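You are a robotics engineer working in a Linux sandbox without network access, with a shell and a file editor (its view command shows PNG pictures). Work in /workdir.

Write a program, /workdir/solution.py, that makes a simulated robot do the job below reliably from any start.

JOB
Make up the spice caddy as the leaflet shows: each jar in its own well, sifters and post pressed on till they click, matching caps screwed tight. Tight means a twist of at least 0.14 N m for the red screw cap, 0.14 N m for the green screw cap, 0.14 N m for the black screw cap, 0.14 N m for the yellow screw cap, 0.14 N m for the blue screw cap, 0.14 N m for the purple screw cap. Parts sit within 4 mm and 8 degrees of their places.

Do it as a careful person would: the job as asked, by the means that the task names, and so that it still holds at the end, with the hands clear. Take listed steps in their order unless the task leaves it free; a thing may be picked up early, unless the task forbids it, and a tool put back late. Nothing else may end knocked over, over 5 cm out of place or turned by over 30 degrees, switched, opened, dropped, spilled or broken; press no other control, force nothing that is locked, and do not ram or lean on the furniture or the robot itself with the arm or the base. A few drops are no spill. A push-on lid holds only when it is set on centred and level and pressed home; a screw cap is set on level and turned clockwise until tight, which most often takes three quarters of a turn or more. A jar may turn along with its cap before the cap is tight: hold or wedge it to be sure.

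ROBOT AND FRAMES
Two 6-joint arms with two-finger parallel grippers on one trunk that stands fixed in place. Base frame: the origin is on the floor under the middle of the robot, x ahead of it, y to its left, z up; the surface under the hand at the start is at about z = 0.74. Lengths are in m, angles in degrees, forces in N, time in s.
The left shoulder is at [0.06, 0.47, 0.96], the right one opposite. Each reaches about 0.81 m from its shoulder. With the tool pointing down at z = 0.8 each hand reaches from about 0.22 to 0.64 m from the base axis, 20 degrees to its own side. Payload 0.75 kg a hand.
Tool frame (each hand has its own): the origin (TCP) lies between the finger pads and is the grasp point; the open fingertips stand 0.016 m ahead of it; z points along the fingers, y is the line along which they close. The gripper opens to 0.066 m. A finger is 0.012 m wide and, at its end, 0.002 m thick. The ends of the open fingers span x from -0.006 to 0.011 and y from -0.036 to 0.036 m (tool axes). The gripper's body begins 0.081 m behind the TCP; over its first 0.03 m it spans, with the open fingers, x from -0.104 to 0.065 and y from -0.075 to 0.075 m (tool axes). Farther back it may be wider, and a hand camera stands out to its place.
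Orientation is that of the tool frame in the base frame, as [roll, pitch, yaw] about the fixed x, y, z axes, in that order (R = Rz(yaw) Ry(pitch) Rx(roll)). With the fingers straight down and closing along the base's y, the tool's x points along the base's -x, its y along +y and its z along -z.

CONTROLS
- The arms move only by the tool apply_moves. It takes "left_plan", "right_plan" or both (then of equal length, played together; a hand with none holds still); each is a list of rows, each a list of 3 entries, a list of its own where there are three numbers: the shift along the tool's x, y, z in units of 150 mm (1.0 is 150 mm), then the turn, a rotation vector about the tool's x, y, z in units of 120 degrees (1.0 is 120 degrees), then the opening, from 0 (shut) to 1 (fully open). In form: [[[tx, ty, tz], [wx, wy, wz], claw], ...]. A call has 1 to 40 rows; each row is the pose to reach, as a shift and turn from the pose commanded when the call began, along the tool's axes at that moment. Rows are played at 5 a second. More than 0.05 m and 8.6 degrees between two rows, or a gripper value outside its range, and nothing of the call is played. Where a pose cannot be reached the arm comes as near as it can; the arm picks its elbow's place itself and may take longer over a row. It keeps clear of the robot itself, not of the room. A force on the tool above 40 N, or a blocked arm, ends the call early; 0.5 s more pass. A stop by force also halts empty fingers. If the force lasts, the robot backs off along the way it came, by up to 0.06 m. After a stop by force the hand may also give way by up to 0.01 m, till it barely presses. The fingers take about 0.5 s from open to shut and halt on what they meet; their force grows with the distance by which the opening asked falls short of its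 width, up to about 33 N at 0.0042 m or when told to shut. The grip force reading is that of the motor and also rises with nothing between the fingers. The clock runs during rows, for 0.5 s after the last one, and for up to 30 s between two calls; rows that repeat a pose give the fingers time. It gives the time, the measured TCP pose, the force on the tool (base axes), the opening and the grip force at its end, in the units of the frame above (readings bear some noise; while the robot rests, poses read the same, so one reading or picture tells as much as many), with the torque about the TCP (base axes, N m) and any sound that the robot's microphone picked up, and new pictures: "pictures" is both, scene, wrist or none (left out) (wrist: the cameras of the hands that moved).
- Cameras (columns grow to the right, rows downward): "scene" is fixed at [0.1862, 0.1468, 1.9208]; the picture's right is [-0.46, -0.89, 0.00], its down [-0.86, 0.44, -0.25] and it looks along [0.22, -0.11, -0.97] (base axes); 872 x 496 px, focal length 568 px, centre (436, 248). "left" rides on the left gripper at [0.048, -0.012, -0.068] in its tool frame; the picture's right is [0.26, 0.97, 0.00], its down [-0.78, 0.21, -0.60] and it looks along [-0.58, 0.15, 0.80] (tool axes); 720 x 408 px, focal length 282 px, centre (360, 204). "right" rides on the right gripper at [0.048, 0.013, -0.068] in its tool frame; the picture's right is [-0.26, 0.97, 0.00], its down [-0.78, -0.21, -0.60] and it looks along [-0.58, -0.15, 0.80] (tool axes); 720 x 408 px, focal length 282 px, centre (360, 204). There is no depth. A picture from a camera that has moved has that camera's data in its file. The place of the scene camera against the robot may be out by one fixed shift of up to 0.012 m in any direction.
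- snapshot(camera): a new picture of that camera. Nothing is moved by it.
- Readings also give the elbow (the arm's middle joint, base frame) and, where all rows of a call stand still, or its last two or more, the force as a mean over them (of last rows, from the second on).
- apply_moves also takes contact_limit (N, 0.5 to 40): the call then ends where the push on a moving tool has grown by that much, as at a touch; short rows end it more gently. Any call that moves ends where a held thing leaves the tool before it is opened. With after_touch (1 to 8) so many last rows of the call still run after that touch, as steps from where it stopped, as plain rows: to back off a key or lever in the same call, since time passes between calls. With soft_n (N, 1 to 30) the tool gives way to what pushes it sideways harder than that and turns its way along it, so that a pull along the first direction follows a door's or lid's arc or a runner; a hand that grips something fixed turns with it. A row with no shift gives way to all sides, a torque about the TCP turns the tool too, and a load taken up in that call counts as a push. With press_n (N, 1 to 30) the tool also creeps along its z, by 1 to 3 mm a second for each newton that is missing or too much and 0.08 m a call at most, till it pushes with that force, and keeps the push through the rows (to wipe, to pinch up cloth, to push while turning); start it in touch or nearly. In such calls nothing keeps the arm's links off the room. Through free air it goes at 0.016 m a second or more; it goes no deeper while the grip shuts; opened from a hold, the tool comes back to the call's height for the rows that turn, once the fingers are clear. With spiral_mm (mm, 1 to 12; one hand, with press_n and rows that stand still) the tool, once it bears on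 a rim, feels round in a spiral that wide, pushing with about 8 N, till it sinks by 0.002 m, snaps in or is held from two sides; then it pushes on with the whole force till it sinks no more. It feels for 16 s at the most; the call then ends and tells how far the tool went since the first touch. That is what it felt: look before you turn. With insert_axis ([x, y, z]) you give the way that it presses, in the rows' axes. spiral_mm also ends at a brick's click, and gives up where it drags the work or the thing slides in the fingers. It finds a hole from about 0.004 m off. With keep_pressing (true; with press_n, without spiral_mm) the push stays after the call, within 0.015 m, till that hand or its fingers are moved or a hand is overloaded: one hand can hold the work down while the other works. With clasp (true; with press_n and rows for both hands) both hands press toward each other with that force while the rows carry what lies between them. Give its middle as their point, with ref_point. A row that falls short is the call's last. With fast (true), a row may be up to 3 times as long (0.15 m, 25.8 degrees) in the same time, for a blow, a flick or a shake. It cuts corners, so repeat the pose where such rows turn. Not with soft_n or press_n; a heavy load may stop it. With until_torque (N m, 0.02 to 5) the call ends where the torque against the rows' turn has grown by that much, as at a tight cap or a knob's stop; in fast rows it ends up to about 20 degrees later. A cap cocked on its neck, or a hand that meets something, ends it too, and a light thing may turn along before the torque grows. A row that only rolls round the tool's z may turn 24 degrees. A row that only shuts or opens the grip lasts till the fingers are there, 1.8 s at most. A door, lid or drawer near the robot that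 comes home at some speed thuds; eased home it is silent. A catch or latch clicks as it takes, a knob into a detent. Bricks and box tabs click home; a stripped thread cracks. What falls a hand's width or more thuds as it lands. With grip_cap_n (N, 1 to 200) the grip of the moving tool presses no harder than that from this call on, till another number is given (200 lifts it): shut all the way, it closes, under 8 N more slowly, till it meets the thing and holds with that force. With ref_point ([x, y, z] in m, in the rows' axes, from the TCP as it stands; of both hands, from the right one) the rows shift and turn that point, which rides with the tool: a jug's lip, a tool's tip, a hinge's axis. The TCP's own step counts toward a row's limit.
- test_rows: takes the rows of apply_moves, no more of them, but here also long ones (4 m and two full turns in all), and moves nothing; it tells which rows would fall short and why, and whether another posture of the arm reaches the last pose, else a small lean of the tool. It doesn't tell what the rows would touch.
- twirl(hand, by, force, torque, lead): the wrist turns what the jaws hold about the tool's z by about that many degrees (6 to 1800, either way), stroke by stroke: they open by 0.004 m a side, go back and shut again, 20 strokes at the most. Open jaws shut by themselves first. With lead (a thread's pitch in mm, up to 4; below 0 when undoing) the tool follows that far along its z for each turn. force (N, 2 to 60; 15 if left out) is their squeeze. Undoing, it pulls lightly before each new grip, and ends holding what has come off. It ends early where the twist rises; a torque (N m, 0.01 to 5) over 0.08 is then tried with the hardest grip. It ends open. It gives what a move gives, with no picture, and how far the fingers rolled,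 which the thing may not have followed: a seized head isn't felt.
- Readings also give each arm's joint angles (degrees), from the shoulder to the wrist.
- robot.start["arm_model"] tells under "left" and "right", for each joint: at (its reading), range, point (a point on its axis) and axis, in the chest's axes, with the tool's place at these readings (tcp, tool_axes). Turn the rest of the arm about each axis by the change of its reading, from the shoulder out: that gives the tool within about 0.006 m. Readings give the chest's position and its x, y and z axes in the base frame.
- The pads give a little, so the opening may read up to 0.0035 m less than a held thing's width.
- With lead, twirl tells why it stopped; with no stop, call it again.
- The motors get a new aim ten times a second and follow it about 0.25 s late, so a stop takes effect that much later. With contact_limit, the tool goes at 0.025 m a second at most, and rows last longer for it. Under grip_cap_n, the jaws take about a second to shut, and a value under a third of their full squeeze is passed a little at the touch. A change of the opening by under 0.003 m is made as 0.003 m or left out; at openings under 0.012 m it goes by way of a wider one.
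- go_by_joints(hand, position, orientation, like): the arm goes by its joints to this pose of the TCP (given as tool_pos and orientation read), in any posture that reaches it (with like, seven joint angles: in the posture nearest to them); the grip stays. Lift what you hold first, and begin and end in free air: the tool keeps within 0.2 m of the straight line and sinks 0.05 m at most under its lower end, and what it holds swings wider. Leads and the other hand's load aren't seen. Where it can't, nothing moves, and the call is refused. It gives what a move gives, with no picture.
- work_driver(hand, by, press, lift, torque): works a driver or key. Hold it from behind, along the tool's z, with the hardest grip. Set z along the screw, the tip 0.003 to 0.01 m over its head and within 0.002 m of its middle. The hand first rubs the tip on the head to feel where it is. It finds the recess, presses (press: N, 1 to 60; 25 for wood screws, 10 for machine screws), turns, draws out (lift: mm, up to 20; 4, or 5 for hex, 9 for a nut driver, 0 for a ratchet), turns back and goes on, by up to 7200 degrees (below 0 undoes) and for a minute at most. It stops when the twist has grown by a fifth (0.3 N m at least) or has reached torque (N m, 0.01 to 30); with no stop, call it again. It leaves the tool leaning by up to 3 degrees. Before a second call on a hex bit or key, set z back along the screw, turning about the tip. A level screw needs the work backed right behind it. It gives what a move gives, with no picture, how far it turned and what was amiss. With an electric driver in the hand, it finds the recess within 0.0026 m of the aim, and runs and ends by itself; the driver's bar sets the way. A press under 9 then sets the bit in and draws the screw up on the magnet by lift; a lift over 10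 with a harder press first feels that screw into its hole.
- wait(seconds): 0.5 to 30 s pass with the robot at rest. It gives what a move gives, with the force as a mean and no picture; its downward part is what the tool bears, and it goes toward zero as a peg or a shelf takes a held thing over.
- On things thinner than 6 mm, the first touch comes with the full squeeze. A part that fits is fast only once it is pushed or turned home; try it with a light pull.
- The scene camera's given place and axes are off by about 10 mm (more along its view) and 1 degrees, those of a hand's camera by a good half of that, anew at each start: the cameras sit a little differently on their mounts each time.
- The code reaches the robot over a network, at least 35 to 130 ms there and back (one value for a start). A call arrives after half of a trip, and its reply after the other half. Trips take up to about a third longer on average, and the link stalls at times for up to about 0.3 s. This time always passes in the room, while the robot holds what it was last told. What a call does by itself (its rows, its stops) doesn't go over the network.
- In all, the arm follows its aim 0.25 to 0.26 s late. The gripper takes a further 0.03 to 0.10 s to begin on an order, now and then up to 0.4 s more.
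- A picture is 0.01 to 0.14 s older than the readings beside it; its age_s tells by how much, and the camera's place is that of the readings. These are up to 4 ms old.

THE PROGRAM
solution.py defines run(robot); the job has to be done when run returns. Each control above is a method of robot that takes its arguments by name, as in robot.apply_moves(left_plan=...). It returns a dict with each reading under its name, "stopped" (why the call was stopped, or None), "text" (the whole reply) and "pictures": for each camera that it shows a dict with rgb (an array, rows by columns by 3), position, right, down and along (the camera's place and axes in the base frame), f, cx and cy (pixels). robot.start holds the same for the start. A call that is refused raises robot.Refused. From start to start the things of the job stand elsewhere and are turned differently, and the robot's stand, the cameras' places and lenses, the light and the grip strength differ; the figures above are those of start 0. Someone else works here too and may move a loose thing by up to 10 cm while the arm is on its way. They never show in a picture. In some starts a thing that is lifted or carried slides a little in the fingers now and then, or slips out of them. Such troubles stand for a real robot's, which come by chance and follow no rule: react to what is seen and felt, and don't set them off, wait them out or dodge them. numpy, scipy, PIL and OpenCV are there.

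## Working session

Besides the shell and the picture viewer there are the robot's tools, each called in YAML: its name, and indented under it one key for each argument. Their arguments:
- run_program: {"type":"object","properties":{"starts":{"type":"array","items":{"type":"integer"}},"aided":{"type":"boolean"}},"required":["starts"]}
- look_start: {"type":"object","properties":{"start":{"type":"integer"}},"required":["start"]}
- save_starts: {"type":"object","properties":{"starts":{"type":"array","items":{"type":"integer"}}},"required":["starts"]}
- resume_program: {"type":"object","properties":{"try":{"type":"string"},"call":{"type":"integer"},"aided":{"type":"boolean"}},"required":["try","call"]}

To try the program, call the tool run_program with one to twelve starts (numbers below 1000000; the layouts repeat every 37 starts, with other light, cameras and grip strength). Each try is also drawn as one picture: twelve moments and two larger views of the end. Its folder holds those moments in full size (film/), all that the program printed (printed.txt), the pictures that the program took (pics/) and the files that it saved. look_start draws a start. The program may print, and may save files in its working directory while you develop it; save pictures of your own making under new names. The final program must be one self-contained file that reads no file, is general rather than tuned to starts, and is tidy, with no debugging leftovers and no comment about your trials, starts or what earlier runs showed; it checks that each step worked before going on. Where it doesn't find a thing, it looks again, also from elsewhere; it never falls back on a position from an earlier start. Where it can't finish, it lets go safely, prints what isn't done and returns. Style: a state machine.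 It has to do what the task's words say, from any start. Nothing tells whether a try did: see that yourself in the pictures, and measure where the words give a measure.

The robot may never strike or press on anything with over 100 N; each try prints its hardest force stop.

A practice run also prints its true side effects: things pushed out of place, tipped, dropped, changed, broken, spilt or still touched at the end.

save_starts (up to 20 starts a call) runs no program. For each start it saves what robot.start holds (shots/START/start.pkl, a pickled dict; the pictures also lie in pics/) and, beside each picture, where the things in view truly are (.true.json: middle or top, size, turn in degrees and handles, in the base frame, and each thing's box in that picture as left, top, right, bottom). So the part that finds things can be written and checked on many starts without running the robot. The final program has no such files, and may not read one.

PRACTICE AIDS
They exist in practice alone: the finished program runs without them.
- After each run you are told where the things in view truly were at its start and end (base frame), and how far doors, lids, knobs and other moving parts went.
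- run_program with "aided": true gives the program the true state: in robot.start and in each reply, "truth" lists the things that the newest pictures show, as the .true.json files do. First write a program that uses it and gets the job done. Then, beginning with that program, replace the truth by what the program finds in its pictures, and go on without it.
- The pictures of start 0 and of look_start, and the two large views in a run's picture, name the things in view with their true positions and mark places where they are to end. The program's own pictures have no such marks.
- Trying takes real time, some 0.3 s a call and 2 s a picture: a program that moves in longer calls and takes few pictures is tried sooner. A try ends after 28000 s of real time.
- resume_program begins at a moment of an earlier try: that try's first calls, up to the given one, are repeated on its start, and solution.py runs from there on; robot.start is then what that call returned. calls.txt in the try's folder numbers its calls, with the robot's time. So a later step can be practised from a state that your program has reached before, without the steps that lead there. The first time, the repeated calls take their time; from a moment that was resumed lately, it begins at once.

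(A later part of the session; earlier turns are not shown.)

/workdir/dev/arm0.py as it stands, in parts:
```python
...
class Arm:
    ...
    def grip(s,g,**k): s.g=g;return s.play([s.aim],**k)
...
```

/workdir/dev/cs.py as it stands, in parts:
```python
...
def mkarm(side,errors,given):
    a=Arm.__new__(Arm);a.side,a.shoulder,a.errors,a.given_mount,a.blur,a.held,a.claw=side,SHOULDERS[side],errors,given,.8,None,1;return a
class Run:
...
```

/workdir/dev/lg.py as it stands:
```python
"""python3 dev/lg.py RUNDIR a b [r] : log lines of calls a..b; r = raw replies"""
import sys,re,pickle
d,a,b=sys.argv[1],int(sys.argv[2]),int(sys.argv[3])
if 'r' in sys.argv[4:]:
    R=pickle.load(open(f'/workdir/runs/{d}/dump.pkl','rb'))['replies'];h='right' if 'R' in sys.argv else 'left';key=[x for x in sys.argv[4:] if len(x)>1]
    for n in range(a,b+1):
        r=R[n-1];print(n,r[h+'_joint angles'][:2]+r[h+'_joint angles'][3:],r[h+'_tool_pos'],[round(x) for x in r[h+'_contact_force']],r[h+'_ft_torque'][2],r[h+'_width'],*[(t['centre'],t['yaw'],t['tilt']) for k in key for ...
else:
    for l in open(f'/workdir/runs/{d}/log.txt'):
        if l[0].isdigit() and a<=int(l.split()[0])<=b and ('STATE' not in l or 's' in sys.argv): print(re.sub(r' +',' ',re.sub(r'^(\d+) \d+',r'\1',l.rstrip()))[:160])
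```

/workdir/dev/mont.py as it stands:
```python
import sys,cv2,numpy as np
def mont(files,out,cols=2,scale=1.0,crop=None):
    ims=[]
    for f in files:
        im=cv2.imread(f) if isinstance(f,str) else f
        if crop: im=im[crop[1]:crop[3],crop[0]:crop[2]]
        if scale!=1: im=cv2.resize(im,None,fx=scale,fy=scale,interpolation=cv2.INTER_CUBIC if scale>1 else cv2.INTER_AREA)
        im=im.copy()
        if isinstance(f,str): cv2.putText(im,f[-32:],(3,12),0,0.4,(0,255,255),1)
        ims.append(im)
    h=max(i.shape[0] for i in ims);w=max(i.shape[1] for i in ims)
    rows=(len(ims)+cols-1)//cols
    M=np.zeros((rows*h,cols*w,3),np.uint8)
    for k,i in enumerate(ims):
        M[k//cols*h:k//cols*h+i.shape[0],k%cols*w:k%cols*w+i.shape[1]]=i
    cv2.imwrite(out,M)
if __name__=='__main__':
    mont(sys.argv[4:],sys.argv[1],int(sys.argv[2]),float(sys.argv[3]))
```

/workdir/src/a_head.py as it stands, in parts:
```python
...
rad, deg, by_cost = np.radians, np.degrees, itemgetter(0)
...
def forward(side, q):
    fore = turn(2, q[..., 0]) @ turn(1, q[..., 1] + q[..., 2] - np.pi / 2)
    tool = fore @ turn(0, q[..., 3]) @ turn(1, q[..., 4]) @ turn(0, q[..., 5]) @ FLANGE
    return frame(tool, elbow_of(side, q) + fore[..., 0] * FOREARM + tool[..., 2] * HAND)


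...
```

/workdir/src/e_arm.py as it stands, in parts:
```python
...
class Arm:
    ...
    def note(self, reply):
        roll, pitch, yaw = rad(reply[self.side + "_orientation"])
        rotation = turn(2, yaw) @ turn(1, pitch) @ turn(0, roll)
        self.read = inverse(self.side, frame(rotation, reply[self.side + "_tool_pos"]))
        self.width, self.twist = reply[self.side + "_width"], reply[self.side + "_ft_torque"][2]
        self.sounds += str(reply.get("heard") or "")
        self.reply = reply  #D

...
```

```bash
cd /workdir; python3 - <<'E'
import re,collections
for d in (45,48,54):
    L=[l for l in open(f'runs/016_start{d}/log.txt') if l[0].isdigit() and int(l.split()[0])<2300]
    c=collections.Counter();k=collections.Counter();last=None
    for l in L:
        w=l.split()
        if w[2]=='STATE':
            if last: c[last[0]]+=int(w[0])-last[1];k[last[0]]+=1
            last=w[3],int(w[0])
    print(d,{a:(k[a],b) for a,b in c.most_common() if b})
E
grep -h creep runs/016_start45/log.txt | awk 'NF>19' | cut -c1-250 | head -12; python3 dev/lg.py 016_start45 2120 2215 | cut -c1-130 | head -70
```

```text
45 {'insert': (31, 622), 'approach': (46, 533), 'put_down': (24, 301), 'search': (9, 238), 'screw': (3, 110), 'take': (45, 88), 'survey': (1, 82), 'check': (17, 79), 'recover': (28, 65), 'release': (15, 60), 'deliver': (56, 56), 'abandon': (4, 38), 'press_home': (6, 12), 'slide': (1, 10)}
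48 {'insert': (31, 534), 'approach': (43, 474), 'search': (18, 305), 'put_down': (20, 274), 'screw': (3, 123), 'survey': (1, 91), 'take': (41, 81), 'recover': (37, 78), 'check': (16, 78), 'release': (15, 60), 'abandon': (6, 57), 'deliver': (56, 56), 'press_home': (6, 14), 'slide': (1, 10)}
54 {'approach': (63, 699), 'put_down': (38, 531), 'insert': (15, 355), 'screw': (5, 160), 'take': (55, 109), 'search': (2, 97), 'survey': (1, 81), 'check': (17, 75), 'release': (15, 60), 'deliver': (54, 54), 'recover': (15, 49), 'press_home': (5, 11), 'slide': (1, 10)}
220 330   creep 7.0/0.7 4.4/1.4 2.7/0.7 2.7/1.8 2.1/1.6 3.8/1.2 3.7/0.8 -2.9/1.7 2.6/1.2 2.5/2.3 1.1/1.6 1.0/1.5 0.8/1.2 2.1/1.3 -1.0/1.3 -2.6/0.3 [8.8, -8.0, -4.0]
284 404   creep 5.0/1.9 2.2/0.5 1.3/1.1 0.8/0.4 0.5/1.0 0.5/1.9 0.3/2.0 -0.0/1.0 -1.3/1.5 -1.2/1.5 -1.5/1.0 1.6/0.6 1.9/1.4 2.0/0.6 2.2/0.7 2.4/0.4 -4.1/2.7 -0.8/1.5 2.1/1.5 2.9/1.3 3.2/1.2 3.9/1.7 [6.1, -3.5, -3.6]
1582 1940   creep 7.1/2.7 3.3/0.7 -1.2/1.5 -0.9/0.8 -1.7/1.3 -1.2/1.0 -0.4/1.2 2.4/1.7 3.3/1.1 3.5/1.7 3.2/1.0 2.7/0.8 1.7/0.4 0.7/0.7 [0.5, -0.4, 1.6]
2121 hold paprika cap p1.0/1.0 o0.87/36 w1 [ 0.2938 -0.0726 0.773 ] t1.1 err[ 1 -3 -1] tt0 #274 slid [-0.5 -0.1 0.3 -0.2 -0.1 -1.2
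2125 update paprika sifter p0.0/2.0 o0.00/0 w0 [0.3924 0.2458 0.8505] t4.1 err[11 -8 -1] tt0 #275 moved [0. 0. 0.]
2127 update paprika sifter p0.0/3.0 o0.00/0 w0 [0.3924 0.2458 0.8505] t4.1 err[11 -8 -1] tt0 #276 moved [0. 0. 0.]
2130 update paprika sifter p0.0/4.0 o0.00/0 w0 [0.3924 0.2458 0.8505] t4.1 err[11 -8 -1] tt0 #277 moved [0. 0. 0.]
2130 TROUBLE paprika cap the paprika sifter is not where it was
2133 hold paprika cap p1.0/1.0 o0.70/36 w1 [0.3394 0.1935 0.945 ] t42.6 err[ 1 -3 0] tt42 #278 slid [-0.3 0.4 0.1 0. -0. 0. ] 0.04
2135 hold paprika cap p0.9/1.0 o0.68/36 w1 [0.4447 0.4948 0.7861] t0.9 err[ 3 -2 1] tt2 #280 slid [-0.1 -0.1 -0. -0.2 0. 0.1] 0.04
2141 creep 13.2/3.1 5.5/2.3 3.5/1.7 3.5/1.6 3.5/1.6 3.4/1.5 [-7.2, -3.2, 14.3]
2146 update paprika cap p1.0/1.0 o0.84/57 w1 [0.4473 0.4982 0.7639] t0.3 err[ 3 -3 1] tt0 #281 moved [-0.1 -0.1 0.9]
2146 plans onion cap [(0.0, 'left', 0, True)]
2150 update onion cap p2.0/2.0 o0.81/112 w2 [0.3818 0.3979 0.7634] t1.5 #282 moved [0. 0.3 0.4]
2155 creep 25.7/0.3 12.0/1.4 4.7/1.2 1.6/0.7 -0.4/0.7 [-0.3, -0.3, 2.0]
2156 grip 0.0445
2158 hold onion cap p1.0/1.0 o0.79/36 w1 [0.383 0.3987 0.7908] t1.2 #283 slid [ 0.1 -0.4 -0.1 -0.2 0.1 -1.4] 0.0445
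2162 update onion sifter p0.0/2.0 o0.00/0 w0 [0.4805 0.0837 0.8495] t5.6 err[23 -2 -1] tt0 #284 moved [0. 0. 0.]
2164 update onion sifter p0.0/3.0 o0.00/0 w0 [0.4805 0.0837 0.8495] t5.6 err[23 -2 -1] tt0 #285 moved [0. 0. 0.]
2166 update onion sifter p0.0/4.0 o0.00/0 w0 [0.4805 0.0837 0.8495] t5.6 err[23 -2 -1] tt0 #286 moved [0. 0. 0.]
2166 TROUBLE onion cap the onion sifter is not where it was
2169 hold onion cap p0.9/1.0 o0.72/41 w1 [0.5229 0.1051 0.9345] t40.3 #288 slid [-0.1 7.4 -2.6 0.1 0. 12.4] 0.0442
2171 hold onion cap p1.0/1.0 o0.80/40 w1 [0.4051 0.3777 0.7889] t3.3 #289 slid [ 0.1 -3.4 -0.3 0.9 -0.2 0.5] 0.0442
2177 creep 13.4/0.9 5.4/1.3 2.7/0.4 2.3/0.1 2.2/0.1 1.9/0.3 [-7.0, 1.1, 16.0]
2182 update onion cap p1.0/1.0 o0.80/56 w1 [0.4076 0.3792 0.7628] t0.2 #290 moved [ 0.4 -0.2 -0.2]
2182 plans paprika cap [(0.0, 'left', 0, True)]
2186 update paprika cap p2.0/2.0 o0.86/113 w2 [0.4474 0.4983 0.7636] t0.2 err[ 3 -3 1] tt0 #291 moved [ 0.1 0. -0.3]
2191 creep 22.9/0.6 10.3/1.5 5.1/0.5 2.1/0.2 -0.2/0.7 [-0.1, 0.6, 2.7]
2192 grip 0.0449
2194 hold paprika cap p1.0/1.0 o0.88/36 w1 [0.4457 0.4981 0.7901] t0.6 err[ 3 -3 1] tt0 #292 slid [-0.6 0.2 0.1 -0.7 -0.1 -1.6] 0.
2198 update paprika sifter p0.0/2.0 o0.00/0 w0 [0.3924 0.2458 0.8505] t4.1 err[11 -8 -1] tt0 #293 moved [0. 0. 0.]
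2200 update paprika sifter p0.0/3.0 o0.00/0 w0 [0.3924 0.2458 0.8505] t4.1 err[11 -8 -1] tt0 #294 moved [0. 0. 0.]
2202 update paprika sifter p0.0/4.0 o0.00/0 w0 [0.3924 0.2458 0.8505] t4.1 err[11 -8 -1] tt0 #295 moved [0. 0. 0.]
2202 TROUBLE paprika cap the paprika sifter is not where it was
2209 creep 11.5/2.1 4.5/0.9 2.7/1.3 0.2/1.6 [0.6, 0.8, 2.1]
```

```bash
cd /workdir; python3 - <<'E'
exec(open('/workdir/dev/cs.py').read())
R=Run('016_start45');a=mkarm('left',0,0);a.sounds=''
for lo,hi in ((203,220),(261,284)):
  a.note(R.replies[lo-1]);q0=a.read;print(deg(q0).round())
  for n in range(lo,hi+1):
    r=R.replies[n-1];a.note(r);print(n,deg(a.read-q0).round(2),((forward('left',a.read)-forward('left',q0))[:3,3]*1e3).round(1),np.round(r['left_contact_force']))
E
python3 dev/lg.py 016_start45 198 222 s | cut -c1-100;  python3 dev/lg.py 016_start45 255 290 s | cut -c1-100
```

```text
[-43.  49.  50.   4.  80. -41.]
203 [0. 0. 0. 0. 0. 0.] [0. 0. 0.] [-8.  8. -2.]
204 [ 0.01  0.08 -0.21 -0.01 -0.01 -0.08] [ 0.6 -0.5  0.3] [-7.  7. -1.]
205 [-0.44  0.71 -0.15  0.59 -0.89 -2.2 ] [ 0.3 -3.5 -6.1] [-1.  1.  1.]
206 [-0.51  0.72  0.34  0.45 -1.51 -2.28] [-0.5 -4.4 -8.7] [ 7. -6. -1.]
207 [-0.52  0.7   0.71  0.6  -1.87 -2.35] [ -0.5  -3.9 -10.4] [ 8. -7. -2.]
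208 [-0.5   0.66  0.79  0.59 -2.19 -2.34] [  0.2  -4.4 -10.4] [ 6. -6. -2.]
209 [-0.52  0.73  0.77  0.62 -1.53 -2.35] [ -1.5  -2.8 -11. ] [-3.  3. -2.]
210 [-0.56  0.73  0.45  0.76 -1.21 -2.3 ] [-1.2 -3.  -9.3] [-5.  5. -4.]
211 [-0.56  0.67  0.57  0.89 -1.71 -2.34] [ 0.  -3.6 -9.3] [ 6. -5. -2.]
212 [-0.6   0.64  1.91  0.85 -2.79 -2.56] [ -1.9  -2.5 -15.9] [ 4. -3. -2.]
213 [-0.58  0.59  0.96  0.81 -2.22 -2.48] [ -0.2  -4.1 -10.5] [-2.  3. -2.]
214 [-0.56  0.63  0.92  0.88 -2.43 -2.48] [  0.7  -4.4 -10.6] [ 1.  0. -2.]
215 [-0.58  0.5   1.43  0.89 -2.81 -2.52] [  0.1  -4.  -12. ] [ 8. -6. -2.]
216 [-0.58  0.79  0.87  0.91 -1.7  -2.39] [ -1.2  -2.6 -12. ] [-8.  9. -1.]
217 [-0.62  0.83  0.85  0.68 -2.05 -2.48] [ -1.1  -4.3 -12.3] [-2.  2. -1.]
218 [-0.6   0.81  0.62  0.76 -1.48 -2.26] [ -1.5  -3.3 -11. ] [-1.  2. -4.]
219 [-0.64  0.76  1.31  1.06 -2.24 -2.72] [ -1.3  -2.7 -14. ] [ 9. -8. -2.]
220 [-0.6   0.72  1.71  0.83 -2.95 -2.46] [ -1.   -3.5 -15.6] [ 9. -8. -4.]
[-35.  37.  72.  -0.  70.  58.]
261 [0. 0. 0. 0. 0. 0.] [0. 0. 0.] [ 1. -0.  0.]
262 [-0.05  0.05  0.19  0.06 -0.33 -0.07] [-0.1 -0.3 -1.4] [-0. -0.  0.]
263 [-0.02  0.02  2.2  -0.56 -2.75  0.69] [ -2.7  -0.5 -11. ] [ 7. -6. -3.]
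264 [-0.03 -0.04  2.87 -0.29 -3.79  0.68] [ -2.1   0.1 -13.7] [ 8. -6. -4.]
265 [-0.02 -0.04  3.08 -0.27 -4.36 -0.03] [ -1.3  -0.3 -14.6] [-0.  1.  1.]
266 [-0.    0.05  3.01 -0.32 -4.15  0.52] [ -1.7   0.  -15.1] [-7.  5. -2.]
267 [ 0.03  0.41  2.4  -0.34 -3.69  0.56] [ -0.8  -0.4 -15.4] [-7.  4. -2.]
268 [ 0.02  0.39  2.46 -0.32 -3.94  0.53] [ -0.3  -0.8 -15.4] [-2.  3. -1.]
269 [ 0.02  0.42  2.44 -0.32 -3.95  0.54] [ -0.2  -0.8 -15.6] [-1.  0. -2.]
270 [ 0.23  0.54  2.27 -0.67 -3.18  0.49] [ -1.4   1.  -16. ] [-6.  4. -1.]
271 [ 0.21  0.53  2.55 -0.67 -3.44  0.57] [ -2.    1.1 -17.2] [ 7. -6. -3.]
272 [ 0.21  0.51  2.56 -0.67 -3.43  0.58] [ -2.    1.2 -17.1] [ 7. -5. -3.]
273 [ 0.21  0.31  3.02 -0.69 -4.05  0.58] [ -2.    1.1 -17.5] [ 8. -5. -4.]
274 [ 0.23  0.32  2.37 -0.78 -3.46  0.63] [ -0.9   0.2 -14.4] [-1. -0. -4.]
275 [ 0.23  0.26  2.42 -0.76 -3.68  0.61] [ -0.4  -0.1 -14.1] [ 3. -2. -5.]
276 [ 0.24  0.29  2.33 -0.8  -3.39  1.15] [ -0.9   0.2 -14. ] [ 0. -1. -5.]
277 [ 0.26  0.25  2.37 -0.82 -3.15  1.17] [ -1.6   0.8 -13.8] [ 2. -1. -5.]
278 [ 0.27  0.18  2.46 -0.84 -3.32  0.79] [ -1.4   0.7 -13.6] [ 2. -2. -3.]
279 [ 0.28  0.53  3.14 -0.83 -4.    0.72] [ -2.9   2.  -20.1] [ 1. -1.  0.]
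280 [ 0.47  0.58  2.37 -0.93 -3.32  1.03] [ -0.7   2.1 -16.8] [ 1. -1. -5.]
281 [ 0.34  0.31  2.29 -0.6  -3.26  0.77] [ -0.2   1.6 -13.9] [ 5. -2. -4.]
282 [ 0.27  0.17  2.37 -0.58 -3.43  0.69] [ -0.2   0.9 -13.1] [ 5. -2. -5.]
283 [ 0.    0.18  2.28 -0.27 -3.42  0.4 ] [ -0.7  -0.5 -12.7] [ 5. -3. -4.]
284 [-0.01  0.13  2.23 -0.21 -3.4   0.37] [ -0.4  -0.6 -12. ] [ 6. -4. -4.]
200 update caddy p2.5/2.5 o0.00/0 w2 [0.4355 0.1652 0.7587] t0.4 err[ 2 -3 0] tt0 #20 moved [0. 0.1 
202 update caddy p5.0/5.0 o0.00/0 w3 [0.4355 0.1651 0.759 ] t0.2 err[ 1 -3 1] tt0 #21 moved [-0. -0.
204 hold onion jar p1.0/1.0 o0.51/35 w1 [0.4804 0.0866 0.8458] t0.6 err[ 2 -3 -2] tt1 #23 slid [ 0.5
220 creep 7.0/0.7 4.4/1.4 2.7/0.7 2.7/1.8 2.1/1.6 3.8/1.2 3.7/0.8 -2.9/1.7 2.6/1.2 2.5/2.3 1.1/1.6 1
255 update caddy p3.0/3.0 o0.00/0 w2 [0.4354 0.1654 0.7595] t0.3 err[ 1 -3 1] tt0 #29 moved [-0.2 0.
258 update caddy p3.5/4.5 o0.00/0 w3 [0.4354 0.1654 0.7596] t0.4 err[ 1 -3 1] tt0 #30 moved [-0. 0. 
260 update caddy p4.0/5.0 o0.00/0 w4 [0.4355 0.1653 0.7594] t0.2 err[ 2 -3 1] tt0 #31 moved [ 0.1 -0
262 hold salt jar p1.0/1.0 o0.70/35 w1 [0.4824 0.1639 0.8472] t0.8 err[ 1 -3 -1] tt1 #32 slid [ 0.5 
284 creep 5.0/1.9 2.2/0.5 1.3/1.1 0.8/0.4 0.5/1.0 0.5/1.9 0.3/2.0 -0.0/1.0 -1.3/1.5 -1.2/1.5 -1.5/1.
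289 creep 9.2/0.5 5.6/1.4 0.9/2.7 0.8/2.2 0.4/1.0 [0.7, 0.1, -0.7]
```

```bash
cd /workdir; for d in 45 48 54; do echo == $d; grep -E "twist|cap grip|!!.*(orque|left the)|screwed" runs/016_start$d/log.txt | head -60 | awk '$3=="twist"{printf " [%s %s %s %s]",$4,$5,$6,$7*1000; next}{print ""; printf "%s", substr($0,1,170)}'; echo; done
```

```text
== 45

1612 1970  cap grip 0.0445
1628 1998  cap grip 0.0442
1631 2005    !! None stopped in row 3 (left hand): the torque grew by the amount asked; the commanded pose is now the measured one [69.4 1.6 0.11 43.9] [70.7 1.8 0.04 43.9] [72.5 1.4 0.08 43.9] [73.7 1.7 0.12 43.9] [74.8 2.1 0.31 43.9] [76.1 2.3 0.33 43.9] [77.7 2.2 0.45 43.9]
1647 2019  screwed salt cap high -4.2 tilt 0.6 True
1696 2079  cap grip 0.0442
1711 2107  cap grip 0.0445
1714 2115    !! None stopped in row 4 (left hand): the torque grew by the amount asked; the commanded pose is now the measured one [77.6 1.4 0.07 44.2] [79.3 1.1 0.05 44.2] [80.7 1.3 0.21 44.2] [81.9 1.6 0.21 44.2] [83.4 1.6 0.26 44.2] [84.9 1.6 0.39 44.2] [86.1 1.9 0.41 43.9]
1722 2123    !! None stopped in row 8 (left hand): the held thing left the tool; the commanded pose is now the measured one
1923 2436  cap grip 0.0445
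1939 2464  cap grip 0.0449
1942 2473    !! None stopped in row 8 (left hand): the held thing left the tool; the commanded pose is now the measured one
== 48

1221 1700  cap grip 0.0442
1237 1729  cap grip 0.0444
1239 1736    !! None stopped in row 12 (left hand): the torque grew by the amount asked; the commanded pose is now the measured one [56.4 0.9 0.08 44.2] [58.1 0.7 0.06 44.2] [58.8 1.5 0.33 44.2] [60.4 1.4 0.34 44.2] [61.6 1.8 0.38 44.2] [63.2 1.6 0.44 44.2]
1254 1750  screwed onion cap high -3.3 tilt 1.5 True
1327 1842  cap grip 0.0442
1344 1873  cap grip 0.0448
1347 1882    !! None stopped in row 10 (left hand): the held thing left the tool; the commanded pose is now the measured one
1525 2176  cap grip 0.0442
1553 2220  cap grip 0.044
1556 2229    !! None stopped in row 5 (left hand): the torque grew by the amount asked; the commanded pose is now the measured one [96.9 0.8 0.07 44.2] [98.1 1.1 0.27 44.2] [99.0 1.8 0.69 44.2]
1568 2242  screwed pepper cap high -4.8 tilt 3.6 True
== 54

1395 1598  cap grip 0.0447
1397 1604    !! None stopped in row 12 (left hand): the torque grew by the amount asked; the commanded pose is now the measured one [58.2 0.9 0.08 44.7] [59.4 1.2 0.35 44.5] [60.7 1.4 0.4 44.5] [61.8 1.8 0.49 44.5]
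1410 1617  screwed onion cap high -1.9 tilt 1.9 True
1424 1638  cap grip 0.0447
1427 1646    !! None stopped in row 5 (left hand): the torque grew by the amount asked; the commanded pose is now the measured one [96.5 0.8 0.03 44.7] [97.9 0.9 0.17 44.7] [98.5 1.8 0.38 44.7] [99.8 2.0 0.61 44.7]
1440 1659  screwed onion cap high -4.1 tilt 2.8 True
1536 1774  cap grip 0.0447
1555 1806  cap grip 0.0445
1558 1815    !! None stopped in row 8 (left hand): the held thing left the tool; the commanded pose is now the measured one
1813 2181  cap grip 0.0445
1829 2209  cap grip 0.0441
1831 2216    !! None stopped in row 12 (left hand): the torque grew by the amount asked; the commanded pose is now the measured one [56.7 0.2 0.01 44.1] [57.9 0.5 0.12 44.1] [58.9 0.9 0.36 44.1] [60.5 0.8 0.47 44.1]
1844 2228  screwed thyme cap high -4.7 tilt 1.1 True
1918 2320  cap grip 0.0447
1933 2348  cap grip 0.0447
1936 2355    !! None stopped in row 3 (left hand): the torque grew by the amount asked; the commanded pose is now the measured one [79.9 0.4 0.13 44.3] [81.0 0.8 0.1 44.3] [82.0 1.3 0.31 44.3] [82.8 2.0 0.73 44.5]
1949 2369  screwed paprika cap high -5.3 tilt 0.4 True
```

```bash
cd /workdir; python3 dev/lg.py 016_start54 1395 1403 r purple "onion jar" caddy| cut -c1-200; python3 dev/lg.py 016_start54 1424 1433 r purple "onion jar" caddy| cut -c1-200; python3 dev/lg.py 016_start54 1536 1540 r black "pepper jar" caddy| cut -c1-220;python3 dev/lg.py 016_start54 1555 1560 r black "pepper jar" caddy| cut -c1-220; python3 dev/lg.py 016_start54 1829 1837 r green "thyme jar" caddy| cut -c1-220; tail -30 runs/016_start54/printed.txt | cut -c1-300
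```

```text
1395 [46.0, 50.8, 49.5, 2.9, 79.5, 159.6] [0.4456, 0.0556, 0.8506] [6, -5, 0] 0.05 0.0447 ([0.447, 0.055, 0.802], -89.0, 0) ([0.4, 0.135, 0.769], -89.0, 0)
1396 [45.9, 50.7, 49.7, 3.0, 79.4, 50.5] [0.4466, 0.0571, 0.8505] [4, -4, 0] 0.26 0.0447 ([0.447, 0.056, 0.803], -92.0, 1) ([0.4, 0.135, 0.769], -89.0, 0)
1397 [45.8, 50.5, 49.6, 2.9, 79.7, -57.6] [0.4467, 0.0571, 0.8527] [0, -1, -1] -0.1 0.0447 ([0.447, 0.056, 0.806], -90.0, 1) ([0.4, 0.135, 0.769], -89.0, 0)
1398 [45.8, 50.5, 49.6, 2.9, 79.7, -58.3] [0.4466, 0.0571, 0.8526] [2, -1, -1] 0.08 0.0447 ([0.447, 0.056, 0.806], -91.0, 1) ([0.4, 0.135, 0.769], -89.0, 0)
1399 [45.8, 50.5, 49.6, 2.9, 79.7, -59.4] [0.4468, 0.0571, 0.8526] [-4, 4, -2] 0.35 0.0445 ([0.447, 0.056, 0.806], -92.0, 1) ([0.4, 0.135, 0.769], -89.0, 0)
1400 [45.8, 50.6, 49.4, 2.9, 79.8, -60.8] [0.4468, 0.0571, 0.8526] [-8, 7, -2] 0.4 0.0445 ([0.447, 0.056, 0.806], -92.0, 1) ([0.4, 0.135, 0.769], -89.0, 0)
1401 [45.8, 50.6, 49.4, 2.9, 79.9, -61.9] [0.4469, 0.0571, 0.8526] [-1, 0, 0] 0.49 0.0445 ([0.447, 0.056, 0.806], -92.0, 1) ([0.4, 0.135, 0.769], -89.0, 0)
1402 [45.9, 50.2, 50.6, 2.8, 78.6, -61.7] [0.4468, 0.0575, 0.8501] [8, -9, -2] -0.01 0.0445 ([0.447, 0.056, 0.803], -91.0, 1) ([0.4, 0.135, 0.769], -89.0, 0)
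1403 [45.9, 50.2, 50.7, 2.8, 78.9, -61.7] [0.4459, 0.0585, 0.8499] [0, -1, -3] -0.06 0.0567 ([0.447, 0.055, 0.802], -91.0, 0) ([0.4, 0.135, 0.769], -89.0, 0)
1424 [46.1, 50.8, 49.5, 2.7, 79.6, 159.7] [0.4457, 0.0559, 0.8511] [5, -8, 7] 0.05 0.0447 ([0.447, 0.055, 0.802], -91.0, 0) ([0.4, 0.135, 0.769], -89.0, 0)
1425 [46.0, 50.8, 49.5, 2.8, 79.6, 50.2] [0.4463, 0.0567, 0.85] [-3, 1, 1] 0.12 0.0447 ([0.447, 0.056, 0.802], -91.0, 0) ([0.4, 0.135, 0.769], -89.0, 0)
1426 [46.0, 50.8, 49.6, 2.7, 79.4, -59.7] [0.4467, 0.0567, 0.8497] [-3, 1, 0] 0.22 0.0447 ([0.447, 0.056, 0.803], -92.0, 1) ([0.4, 0.135, 0.769], -89.0, 0)
1427 [46.0, 50.9, 49.6, 2.9, 79.2, -95.8] [0.4467, 0.0558, 0.8494] [1, -2, -1] -0.09 0.0447 ([0.448, 0.055, 0.802], -90.0, 1) ([0.4, 0.135, 0.769], -89.0, 0)
1428 [46.0, 50.9, 49.6, 2.9, 79.3, -96.5] [0.4465, 0.056, 0.8494] [2, -1, 1] 0.03 0.0447 ([0.447, 0.055, 0.802], -90.0, 1) ([0.4, 0.135, 0.769], -89.0, 0)
1429 [45.9, 50.8, 49.5, 2.9, 79.4, -98.0] [0.4463, 0.0562, 0.8497] [-8, 8, -3] 0.17 0.0447 ([0.447, 0.056, 0.803], -92.0, 1) ([0.4, 0.135, 0.769], -89.0, 0)
1430 [45.9, 50.9, 49.5, 2.9, 79.4, -98.6] [0.4465, 0.0561, 0.8497] [2, -3, 1] 0.38 0.0447 ([0.447, 0.056, 0.803], -92.0, 1) ([0.4, 0.135, 0.769], -89.0, 0)
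1431 [46.0, 50.9, 49.5, 2.9, 79.4, -99.8] [0.4464, 0.0561, 0.8497] [1, -3, 1] 0.61 0.0447 ([0.447, 0.056, 0.803], -92.0, 1) ([0.4, 0.135, 0.769], -89.0, 0)
1432 [46.0, 50.9, 49.5, 2.9, 79.4, -99.8] [0.4463, 0.0561, 0.8497] [-8, 8, -4] 0.14 0.0447 ([0.447, 0.056, 0.803], -92.0, 1) ([0.4, 0.135, 0.769], -89.0, 0)
1433 [46.0, 50.9, 49.6, 2.9, 79.4, -99.7] [0.4463, 0.0562, 0.8493] [-2, 2, -1] 0.03 0.0567 ([0.447, 0.055, 0.802], -92.0, 0) ([0.4, 0.135, 0.769], -89.0, 0)
1536 [53.9, 37.2, 74.3, 2.2, 68.4, 160.0] [0.3539, 0.0557, 0.8532] [0, -2, 5] 0.04 0.0447 ([0.355, 0.055, 0.852], 153.0, 0) ([0.355, 0.055, 0.802], -89.0, 0) ([0.4, 0.135, 0.769], -89.0, 0)
1537 [53.8, 37.3, 74.3, 2.4, 68.2, 50.0] [0.3544, 0.0546, 0.8524] [-3, 2, 1] 0.07 0.0447 ([0.355, 0.054, 0.851], 43.0, 1) ([0.355, 0.055, 0.802], -91.0, 0) ([0.4, 0.135, 0.769], -89.0, 0)
1538 [53.8, 37.6, 74.0, 2.4, 68.6, -59.6] [0.3541, 0.0549, 0.8517] [-1, 0, 0] 0.11 0.0447 ([0.356, 0.055, 0.85], -66.0, 1) ([0.355, 0.055, 0.802], -92.0, 1) ([0.4, 0.135, 0.769], -89.0, 0)
1539 [53.8, 37.6, 74.0, 2.5, 68.5, -158.9] [0.3544, 0.0551, 0.8511] [-2, 2, 0] 0.07 0.0447 ([0.356, 0.054, 0.85], -165.0, 1) ([0.355, 0.055, 0.803], -91.0, 1) ([0.4, 0.135, 0.769], -89.0, 0)
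1540 [53.8, 37.6, 73.7, 2.5, 68.9, -159.1] [0.3544, 0.0547, 0.8526] [-5, 7, -2] 0.03 0.0447 ([0.356, 0.054, 0.851], -166.0, 1) ([0.356, 0.054, 0.804], -91.0, 1) ([0.4, 0.135, 0.769], -89.0, 0)
1555 [53.7, 37.4, 74.1, 2.8, 68.3, 159.5] [0.3541, 0.0539, 0.8526] [-4, 3, 1] 0.07 0.0445 ([0.355, 0.055, 0.849], -165.0, 0) ([0.355, 0.055, 0.802], -91.0, 0) ([0.4, 0.135, 0.769], -89.0, 0)
1556 [53.7, 37.5, 74.1, 3.0, 68.6, 49.8] [0.3531, 0.0548, 0.852] [-1, 1, 4] 0.09 0.0445 ([0.356, 0.055, 0.848], 85.0, 1) ([0.355, 0.054, 0.802], -91.0, 0) ([0.4, 0.135, 0.769], -89.0, 0)
1557 [53.6, 37.5, 74.2, 2.6, 68.4, -59.6] [0.3551, 0.0557, 0.851] [0, 1, 1] 0.28 0.0445 ([0.356, 0.054, 0.848], -25.0, 1) ([0.355, 0.054, 0.802], -92.0, 1) ([0.4, 0.135, 0.769], -89.0, 0)
1558 [52.2, 37.4, 73.9, 2.3, 67.6, -129.1] [0.3689, 0.0602, 0.854] [0, 0, 0] -0.09 0.0 ([0.337, 0.057, 0.849], -30.0, 5) ([0.341, 0.057, 0.804], -92.0, 5) ([0.393, 0.135, 0.769], -92.0, 0)
1559 [52.2, 37.4, 73.9, 2.3, 67.5, -129.1] [0.3691, 0.06, 0.8541] [4, -3, 0] 0.01 0.0 ([0.337, 0.057, 0.849], -30.0, 5) ([0.341, 0.057, 0.804], -92.0, 5) ([0.393, 0.135, 0.769], -92.0, 0)
1560 [52.2, 37.4, 73.9, 2.3, 67.4, -129.1] [0.3691, 0.0596, 0.8541] [4, -5, 0] 0.02 0.0 ([0.338, 0.057, 0.849], -30.0, 5) ([0.342, 0.057, 0.804], -92.0, 5) ([0.393, 0.135, 0.769], -92.0, 0)
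1829 [48.6, 25.4, 95.7, 2.2, 58.5, 160.3] [0.3466, 0.135, 0.8506] [0, 0, 6] 0.1 0.0441 ([0.347, 0.136, 0.849], -99.0, 0) ([0.347, 0.136, 0.802], -4.0, 0) ([0.393, 0.135, 0.769], -92.0, 0)
1830 [48.7, 25.4, 95.9, 2.4, 58.5, 50.6] [0.345, 0.1353, 0.8497] [-2, 2, 2] 0.1 0.0441 ([0.347, 0.135, 0.848], 152.0, 0) ([0.347, 0.136, 0.802], -4.0, 0) ([0.393, 0.135, 0.769], -92.0, 0)
1831 [48.5, 25.4, 96.0, 2.2, 58.6, -55.4] [0.3458, 0.1373, 0.8491] [-1, 2, -1] -0.04 0.0441 ([0.347, 0.136, 0.847], 45.0, 0) ([0.347, 0.136, 0.802], -2.0, 0) ([0.393, 0.135, 0.769], -92.0, 0)
1832 [48.5, 25.4, 96.0, 2.2, 58.4, -56.7] [0.3461, 0.1369, 0.849] [0, 0, -1] 0.01 0.0441 ([0.347, 0.136, 0.847], 44.0, 0) ([0.347, 0.136, 0.802], -3.0, 0) ([0.393, 0.135, 0.769], -92.0, 0)
1833 [48.5, 25.5, 96.0, 2.3, 58.4, -57.9] [0.3461, 0.1367, 0.8489] [1, 0, 0] 0.12 0.0441 ([0.347, 0.136, 0.847], 43.0, 0) ([0.347, 0.136, 0.802], -4.0, 0) ([0.393, 0.135, 0.769], -92.0, 0)
1834 [48.4, 25.5, 96.0, 2.3, 58.4, -58.9] [0.3461, 0.1368, 0.8488] [0, -2, 0] 0.36 0.0441 ([0.347, 0.136, 0.847], 42.0, 0) ([0.347, 0.136, 0.802], -4.0, 0) ([0.393, 0.135, 0.769], -92.0, 0)
1835 [48.4, 25.4, 96.1, 2.4, 58.4, -60.5] [0.3462, 0.1368, 0.8488] [1, -3, 1] 0.47 0.0441 ([0.347, 0.136, 0.847], 40.0, 0) ([0.347, 0.136, 0.802], -4.0, 0) ([0.393, 0.135, 0.769], -92.0, 0)
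1836 [48.4, 25.4, 96.1, 2.4, 58.4, -60.7] [0.3462, 0.1369, 0.8488] [0, -1, 0] 0.11 0.0441 ([0.347, 0.136, 0.847], 40.0, 0) ([0.347, 0.136, 0.802], -4.0, 0) ([0.393, 0.135, 0.769], -92.0, 0)
1837 [48.4, 25.4, 96.1, 2.4, 58.3, -60.6] [0.3462, 0.1368, 0.849] [1, 0, 0] -0.08 0.0561 ([0.347, 0.136, 0.847], 40.0, 0) ([0.347, 0.136, 0.802], -4.0, 0) ([0.393, 0.135, 0.769], -92.0, 0)
mustard sifter: the fingers did not get round the mustard sifter
mustard sifter: the fingers did not get round the mustard sifter
mustard sifter: the fingers did not get round the mustard sifter
mustard sifter: the fingers did not get round the mustard sifter
mustard sifter: the fingers did not get round the mustard sifter
mustard sifter: the fingers did not get round the mustard sifter
mustard sifter: the fingers did not get round the mustard sifter
mustard sifter: the fingers did not get round the mustard sifter
onion cap: the onion cap is not down tight
pepper cap: stopped in row 8 (left hand): the held thing left the tool; the commanded pose is now the measured one
pepper cap: the pepper cap is not where it was
pepper cap: the pepper cap is nowhere to be seen
pepper cap: the pepper cap is nowhere to be seen
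paprika cap: there is no way to take the paprika cap
paprika cap: there is no way to take the paprika cap
salt cap: the fingers did not get round the salt cap
salt cap: the fingers did not get round the salt cap
salt cap: the fingers did not get round the salt cap
salt cap: the fingers did not get round the salt cap
salt cap: the fingers did not get round the salt cap
salt cap: the fingers did not get round the salt cap
salt cap: the fingers did not get round the salt cap
salt cap: the fingers did not get round the salt cap
post: the post does not go in
post: the post does not go in
```

```bash
cd /workdir
grep -n "plans post" runs/016_start54/log.txt | head -3; python3 dev/lg.py 016_start54 2205 2400 | grep -v "update caddy"| cut -c1-150 | head -75
```

```text
2211 creep 25.4/1.3 11.4/1.8 6.7/0.5 4.0/0.6 1.4/0.9 1.3/2.3 1.3/0.8 1.5/0.4 1.7/0.2 0.7/0.6 [2.5, 2.5, -0.6]
2212 grip 0.0445
2214 hold salt cap p1.0/1.0 o0.83/37 w1 [ 0.4358 -0.0414 0.7738] t3.3 err[3 2 0] tt1 #280 slid [-0. 2.3 0.8 -1.4 -0.1 0.7] 0.0445
2216 hold salt cap p1.0/1.0 o0.83/37 w1 [ 0.4356 -0.0386 0.7787] t0.5 err[3 1 0] tt3 #282 slid [ 0.2 -0.2 -0.2 0. -0. -0. ] 0.0445
2222 creep 11.2/1.3 3.9/1.5 2.8/0.4 2.8/0.8 3.1/1.4 3.0/1.5 [0.6, 1.0, 8.0]
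2227 update salt cap p1.0/1.0 o0.79/58 w1 [ 0.4384 -0.0385 0.7526] t0.2 err[2 1 0] tt0 #283 moved [ 0.3 -0.7 -0.4]
2227 plans salt cap [(6.0, 'right', 10, False)]
2231 update salt cap p2.0/2.0 o0.86/116 w2 [ 0.4387 -0.0388 0.7526] t0.0 err[3 1 0] tt0 #284 moved [ 0.2 -0.3 0. ]
2236 creep 30.7/0.2 11.8/0.3 5.3/0.9 -0.3/2.7 -0.4/0.8 [-5.7, -7.1, 1.9]
2237 grip 0.0445
2239 hold salt cap p1.0/1.0 o0.85/34 w1 [ 0.4394 -0.0372 0.776 ] t2.4 err[2 2 0] tt0 #285 slid [ 0. 2.7 0.8 -0.4 -0. -1. ] 0.0445
2241 hold salt cap p1.0/1.0 o0.75/35 w1 [ 0.4353 -0.0389 0.7786] t0.1 err[2 1 0] tt2 #286 slid [ 0.2 -0.2 -0. 0.1 -0. -0. ] 0.0445
2248 creep 15.2/0.8 7.8/1.1 4.4/1.3 2.9/1.0 3.3/1.8 3.3/2.0 3.3/2.2 [2.3, 2.4, 7.0]
2253 update salt cap p1.0/1.0 o0.84/58 w1 [ 0.437 -0.0396 0.7525] t0.2 err[ 3 1 -1] tt0 #287 moved [-0.1 -0.7 -0.5]
2253 plans salt cap [(6.0, 'right', 10, False)]
2257 update salt cap p2.0/2.0 o0.88/116 w2 [ 0.4366 -0.0397 0.753 ] t0.3 err[3 1 0] tt0 #288 moved [-0.3 -0.2 0.6]
2262 creep 25.8/0.7 11.4/1.0 4.8/0.6 2.7/1.1 -0.4/1.2 [0.9, 0.5, 1.7]
2263 grip 0.0445
2265 hold salt cap p1.0/1.0 o0.85/34 w1 [ 0.4346 -0.041 0.774 ] t3.2 err[3 1 0] tt1 #289 slid [-0. 2.5 0.7 0.7 -0. -0.7] 0.0445
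2267 hold salt cap p1.0/1.0 o0.85/34 w1 [ 0.4362 -0.0369 0.7798] t0.3 err[2 1 0] tt3 #290 slid [-0. 0. 0.1 0. -0. -0. ] 0.0445
2274 creep 15.6/1.6 9.1/1.3 4.9/1.2 3.1/1.0 3.1/0.9 3.1/0.8 2.7/1.0 [-1.1, -1.4, 8.4]
2279 update salt cap p1.0/1.0 o0.79/58 w1 [ 0.4365 -0.0398 0.7524] t0.7 err[ 2 1 -1] tt0 #291 moved [ 0.4 -0.7 -0.6]
2279 plans salt cap [(6.0, 'right', 10, False)]
2283 update salt cap p2.0/2.0 o0.88/116 w2 [ 0.4362 -0.0398 0.7528] t0.4 err[2 1 0] tt0 #292 moved [-0.3 0. 0.3]
2288 creep 24.7/1.1 9.9/0.9 3.1/1.3 0.9/1.8 -0.5/0.3 [-1.7, -3.2, 3.8]
2289 grip 0.0445
2291 hold salt cap p1.0/1.0 o0.84/34 w1 [ 0.4351 -0.0392 0.7744] t2.4 err[ 2 2 -1] tt0 #293 slid [-0.4 2.4 0.8 -0.7 -0.1 -1. ] 0.0445
2293 hold salt cap p1.0/1.0 o0.84/34 w1 [ 0.4361 -0.0402 0.7783] t0.2 err[2 1 0] tt2 #294 slid [ 0.1 0.1 0.2 0. 0. -0. ] 0.0445
2302 creep 13.1/0.2 5.9/0.5 3.2/0.4 3.0/0.4 3.1/1.2 2.2/1.6 2.3/1.7 2.2/2.0 2.2/2.0 [-5.7, -6.4, 10.9]
2307 update salt cap p1.0/1.0 o0.79/58 w1 [ 0.438 -0.0391 0.7527] t0.2 err[3 1 0] tt0 #295 moved [ 0.1 0.3 -0.3]
2307 plans salt cap [(5.9, 'right', 10, False)]
2311 update salt cap p2.0/2.0 o0.89/116 w2 [ 0.4379 -0.0392 0.7529] t0.3 err[3 1 0] tt0 #296 moved [-0. -0.1 0.1]
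2318 creep 25.6/0.8 10.7/1.2 7.3/2.1 5.2/1.0 1.2/0.2 1.1/0.9 -0.9/0.2 [-1.4, -2.0, 4.1]
2319 grip 0.0443
2321 hold salt cap p1.0/1.0 o0.82/35 w1 [ 0.4368 -0.0356 0.7789] t1.9 err[3 1 0] tt0 #297 slid [ 0.2 2.5 0.7 -0.4 -0. -1.3] 0.0443
2323 hold salt cap p1.0/1.0 o0.82/35 w1 [ 0.4345 -0.043 0.7761] t0.7 err[2 1 0] tt2 #298 slid [-0.1 0.2 0.3 -0. -0. -0. ] 0.0443
2332 creep 12.7/1.8 5.8/1.2 3.7/0.2 3.4/1.9 3.2/1.6 2.3/1.6 2.4/1.5 2.4/1.7 2.4/1.6 [2.7, 1.4, 11.4]
2337 update salt cap p1.0/1.0 o0.76/58 w1 [ 0.4383 -0.0386 0.7524] t0.2 err[ 3 1 -1] tt0 #299 moved [ 0.6 -0. -0.6]
2337 plans salt cap [(6.0, 'right', 10, False)]
2341 update salt cap p2.0/2.0 o0.86/117 w2 [ 0.4378 -0.0386 0.7526] t0.2 err[3 1 0] tt0 #300 moved [-0.4 -0. 0.2]
2346 creep 24.4/2.1 12.3/1.1 5.3/0.1 -0.5/2.5 -0.8/0.7 [-6.6, -7.8, 2.0]
2347 grip 0.0445
2349 hold salt cap p1.0/1.0 o0.85/35 w1 [ 0.4393 -0.0378 0.7772] t1.9 err[2 1 0] tt0 #301 slid [ 0.1 2.3 0.6 0.7 0. -0.8] 0.0445
2351 hold salt cap p1.0/1.0 o0.82/35 w1 [ 0.435 -0.0397 0.7783] t0.2 err[3 1 0] tt2 #302 slid [-0. -0. 0.2 -0. -0. 0. ] 0.0445
2361 creep 13.7/0.1 7.6/1.1 5.2/1.5 3.2/1.5 3.1/1.5 3.1/1.6 2.0/2.1 2.0/2.1 2.0/2.1 2.0/2.2 [-0.9, 0.5, 10.9]
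2366 update salt cap p1.0/1.0 o0.84/58 w1 [ 0.438 -0.0384 0.7528] t0.0 err[2 1 0] tt0 #303 moved [-0.3 -0.6 -0.2]
2366 plans salt cap [(5.9, 'right', 10, False)]
2370 update salt cap p2.0/2.0 o0.84/117 w2 [ 0.4386 -0.0382 0.7526] t0.2 err[3 1 0] tt0 #304 moved [ 0.6 0.3 -0.2]
2374 creep 26.4/1.0 11.8/1.2 5.2/0.2 0.8/0.7 [-5.4, -6.2, 2.7]
2375 grip 0.0445
2377 hold salt cap p1.0/1.0 o0.86/37 w1 [ 0.4386 -0.039 0.7736] t3.1 err[3 1 0] tt1 #305 slid [ 0.5 2.2 0.7 -0.4 0.1 0.2] 0.0445
2379 hold salt cap p1.0/1.0 o0.86/37 w1 [ 0.4379 -0.0367 0.7802] t0.1 err[3 1 0] tt3 #306 slid [-0.1 0. -0.3 0. -0. -0. ] 0.0445
2385 creep 15.6/3.3 7.4/3.0 3.3/0.9 3.2/1.3 2.9/1.7 2.4/1.8 [-3.5, -4.2, 7.0]
2390 update salt cap p1.0/1.0 o0.81/58 w1 [ 0.4383 -0.0386 0.7525] t0.1 err[3 1 0] tt0 #307 moved [-0.1 -0.4 -0.5]
2390 plans salt cap [(6.0, 'right', 10, False)]
2394 update salt cap p2.0/2.0 o0.87/116 w2 [ 0.4379 -0.0389 0.7529] t0.4 err[3 1 0] tt0 #308 moved [-0.4 -0.3 0.3]
2400 creep 25.2/1.4 11.9/1.6 8.3/0.9 3.7/1.0 1.6/0.3 -0.6/0.3 [-4.7, -5.6, 2.4]
```

```bash
cd /workdir; grep -n "post" runs/016_start48/log.txt | head -3 | cut -c1-120;  for d in 48; do n=$(grep -m1 "plans post.*True" runs/016_start$d/log.txt | cut -d' ' -f1); python3 dev/lg.py 016_start$d $((n-60)) $((n+130)) | grep -v "update caddy"| cut -c1-150 | head -60; done
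```

```text
62:91 198 found post p0.0/0.0 o0.79/391 w6 [0.6168 0.3034 0.7557] t90.3 #-1
996:2036 2883 STATE plan post left
997:2036 2883 plans post [(8.3, 'left', 90, False)]
2005 update paprika sifter p0.0/2.0 o0.00/0 w0 [0.3548 0.2132 0.8503] t2.8 err[ 2 80 -1] tt0 #281 moved [ 0. -0. 0.]
2007 update paprika sifter p0.0/3.0 o0.00/0 w0 [0.3548 0.2132 0.8503] t2.8 err[ 2 80 -1] tt0 #282 moved [ 0. -0. 0.]
2009 update paprika sifter p0.0/4.0 o0.00/0 w0 [0.3548 0.2132 0.8503] t2.8 err[ 2 80 -1] tt0 #283 moved [ 0. -0. 0.]
2009 TROUBLE paprika cap the paprika sifter is not where it was
2012 hold paprika cap p0.9/1.0 o0.85/34 w1 [0.4157 0.2278 0.9524] t31.9 err[-3 3 0] tt30 #284 slid [ 0.4 2.6 0.2 -0.6 0.2 0. ] 0.0448
2016 update paprika sifter p0.0/2.0 o0.00/0 w0 [0.3548 0.2132 0.8503] t2.8 err[ 2 80 -1] tt0 #285 moved [ 0. -0. 0.]
2018 update paprika sifter p0.0/3.0 o0.00/0 w0 [0.3548 0.2132 0.8503] t2.8 err[ 2 80 -1] tt0 #286 moved [ 0. -0. 0.]
2020 update paprika sifter p0.0/4.0 o0.00/0 w0 [0.3548 0.2132 0.8503] t2.8 err[ 2 80 -1] tt0 #287 moved [ 0. -0. 0.]
2020 TROUBLE paprika cap the paprika sifter is not where it was
2023 hold paprika cap p1.0/1.0 o0.74/33 w1 [0.3611 0.1873 0.9842] t1.1 err[-4 2 0] tt1 #288 slid [-0.4 -2.6 -0.2 0.5 -0.2 -0.1] 0.0448
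2025 hold paprika cap p1.0/1.0 o0.84/32 w1 [0.5178 0.3584 0.7853] t1.1 err[-4 2 -1] tt2 #289 slid [-0. 0. -0. -0. 0. 0.1] 0.0448
2031 creep 10.5/3.2 5.7/2.3 2.8/1.2 2.3/1.2 2.1/1.2 2.1/1.2 [-2.2, -0.1, 9.8]
2036 update paprika cap p1.0/1.0 o0.87/56 w1 [0.5212 0.3584 0.7627] t0.6 err[-4 2 0] tt0 #290 moved [ 0.3 -0.5 -0.3]
2036 plans post [(8.3, 'left', 90, False)]
2040 update post p0.0/0.0 o0.76/172 w2 [0.6175 0.304 0.7534] t88.8 #291 moved [ 0.5 0.9 -4.2]
2046 creep 26.8/4.0 10.3/3.5 5.5/1.4 1.7/0.3 0.4/0.2 [-1.0, -0.5, 4.6]
2047 grip 0.0136
2049 hold post p0.0/0.0 o0.74/20 w1 [0.6155 0.3058 0.7741] t90.9 #292 slid [-0.2 1.6 -0.3 -0.1 0.3 -1.2] 0.0136
2051 hold post p0.0/0.0 o0.79/19 w1 [0.3633 0.476 0.7924] t88.7 #293 slid [ 0. -1.4 -0.1 0.5 0. -1.1] 0.0136
2059 creep 15.6/3.4 8.5/2.3 4.6/1.9 2.0/0.9 0.9/0.7 0.8/0.7 0.8/0.6 0.9/0.5 [2.8, -1.3, 8.5]
2064 update post p0.0/0.0 o0.86/68 w1 [0.3624 0.4771 0.7648] t89.2 #294 moved [ 1.5 -2.1 -1.5]
2064 plans post [(1.1, 'left', 45, True)]
2068 update post p0.0/0.0 o0.86/106 w2 [0.3611 0.4764 0.7649] t90.1 #295 moved [-1.4 -0.6 1.1]
2074 creep 23.5/0.9 9.9/0.6 4.5/0.8 2.6/1.1 0.1/1.0 [6.5, 1.9, -4.3]
2075 grip 0.0304
2077 hold post p0.0/0.0 o0.80/35 w1 [0.3602 0.4753 0.7876] t88.2 #296 slid [-0.6 -1.4 0.4 0.4 0.1 -0.2] 0.0304
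2085 TROUBLE post the caddy is not where it was
2088 hold post p0.0/0.0 o0.79/34 w1 [0.2617 0.2072 0.8889] t41.2 #300 slid [ 0.1 1.4 -1.3 -1.1 0.6 3.7] 0.0304
2096 TROUBLE post the caddy is not where it was
2099 hold post p0.0/0.0 o0.81/38 w1 [0.5641 0.2099 0.8692] t66.6 #304 slid [-0.8 -5.3 -0. 0.7 0. -2.8] 0.0304
2099 route margin 0.0026 True 0 [0.044 0.029] [[0.54, 0.26, 0.9], [0.41, 0.51, 0.79]]
2101 hold post p0.0/0.0 o0.83/37 w1 [0.3548 0.4761 0.7868] t94.0 #305 slid [ 0.3 2.9 -1.2 -0.6 0.3 4.3] 0.0304
2104 creep 9.4/3.3 2.7/2.0 -1.4/1.6 [-4.8, -1.5, 2.1]
2109 update post p0.0/0.0 o0.85/43 w1 [0.3668 0.4755 0.7638] t88.4 #306 moved [ 5.8 -2.4 0.5]
2109 plans post [(1.1, 'left', 45, True)]
2113 update post p0.0/0.0 o0.85/109 w2 [0.3661 0.475 0.7642] t89.9 #307 moved [-0.7 -0.7 2.3]
2120 creep 32.5/0.6 14.6/1.5 7.2/0.6 4.0/0.8 1.8/0.6 -0.8/0.7 [1.4, -1.1, 1.0]
2121 grip 0.0302
2123 hold post p0.0/0.0 o0.79/34 w1 [0.3672 0.4757 0.7868] t88.3 #308 slid [-0.2 -1.6 0.1 0.8 0.2 -1.2] 0.0302
2131 hold post p0.0/0.0 o0.81/38 w1 [0.3968 0.1468 0.894 ] t5.0 #312 slid [-0.8 -4.8 0.1 0.1 -0.2 0.2] 0.0302
2136 creep 12.6/2.9 8.0/0.8 3.9/0.8 1.9/0.6 -1.0/0.7 [-0.3, 1.3, 1.2]
2140 creep 4.3/1.4 4.1/2.0 4.1/1.9 4.1/1.9 [-0.9, 0.0, 11.2]
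2143 creep 21.1/2.6 20.6/6.3 20.4/7.1 [2.4, -3.7, 21.0]
2145 hold post p0.0/0.0 o0.83/37 w1 [0.3928 0.141 0.8768] t4.9 #313 slid [-0.9 4.2 1.5 -1.7 0.5 2.7] 0.0302
2147 creep -4.4/3.2 -3.1/0.8 [1.0, -1.1, -3.5]
2150 creep 1.3/1.3 1.0/1.4 -0.4/1.3 [4.4, -6.9, 0.3]
2153 creep 9.5/0.7 5.2/0.3 -0.4/0.9 [3.5, -4.9, 0.2]
2154 press 9 [1.6, -2.8, 10.0] 0.9086
2155 !! snap None
2155 press 15 [0.9, -0.8, 16.8] 0.9074 snap
2163 update post p0.0/0.0 o0.58/66 w1 [0.3945 0.1438 0.8522] t2.2 #314 moved [-3.3 -2.6 6.6]
2165 update post p0.0/0.0 o0.36/89 w0 [0.3951 0.1404 0.8661] t3.1 #315 moved [ 1.2 -2.1 13.9]
2167 update post p0.0/0.0 o0.50/124 w2 [0.3944 0.143 0.8526] t0.1 #316 moved [ 1.2 -3.4 0.4]
2167 TROUBLE post the post is not where it was
```

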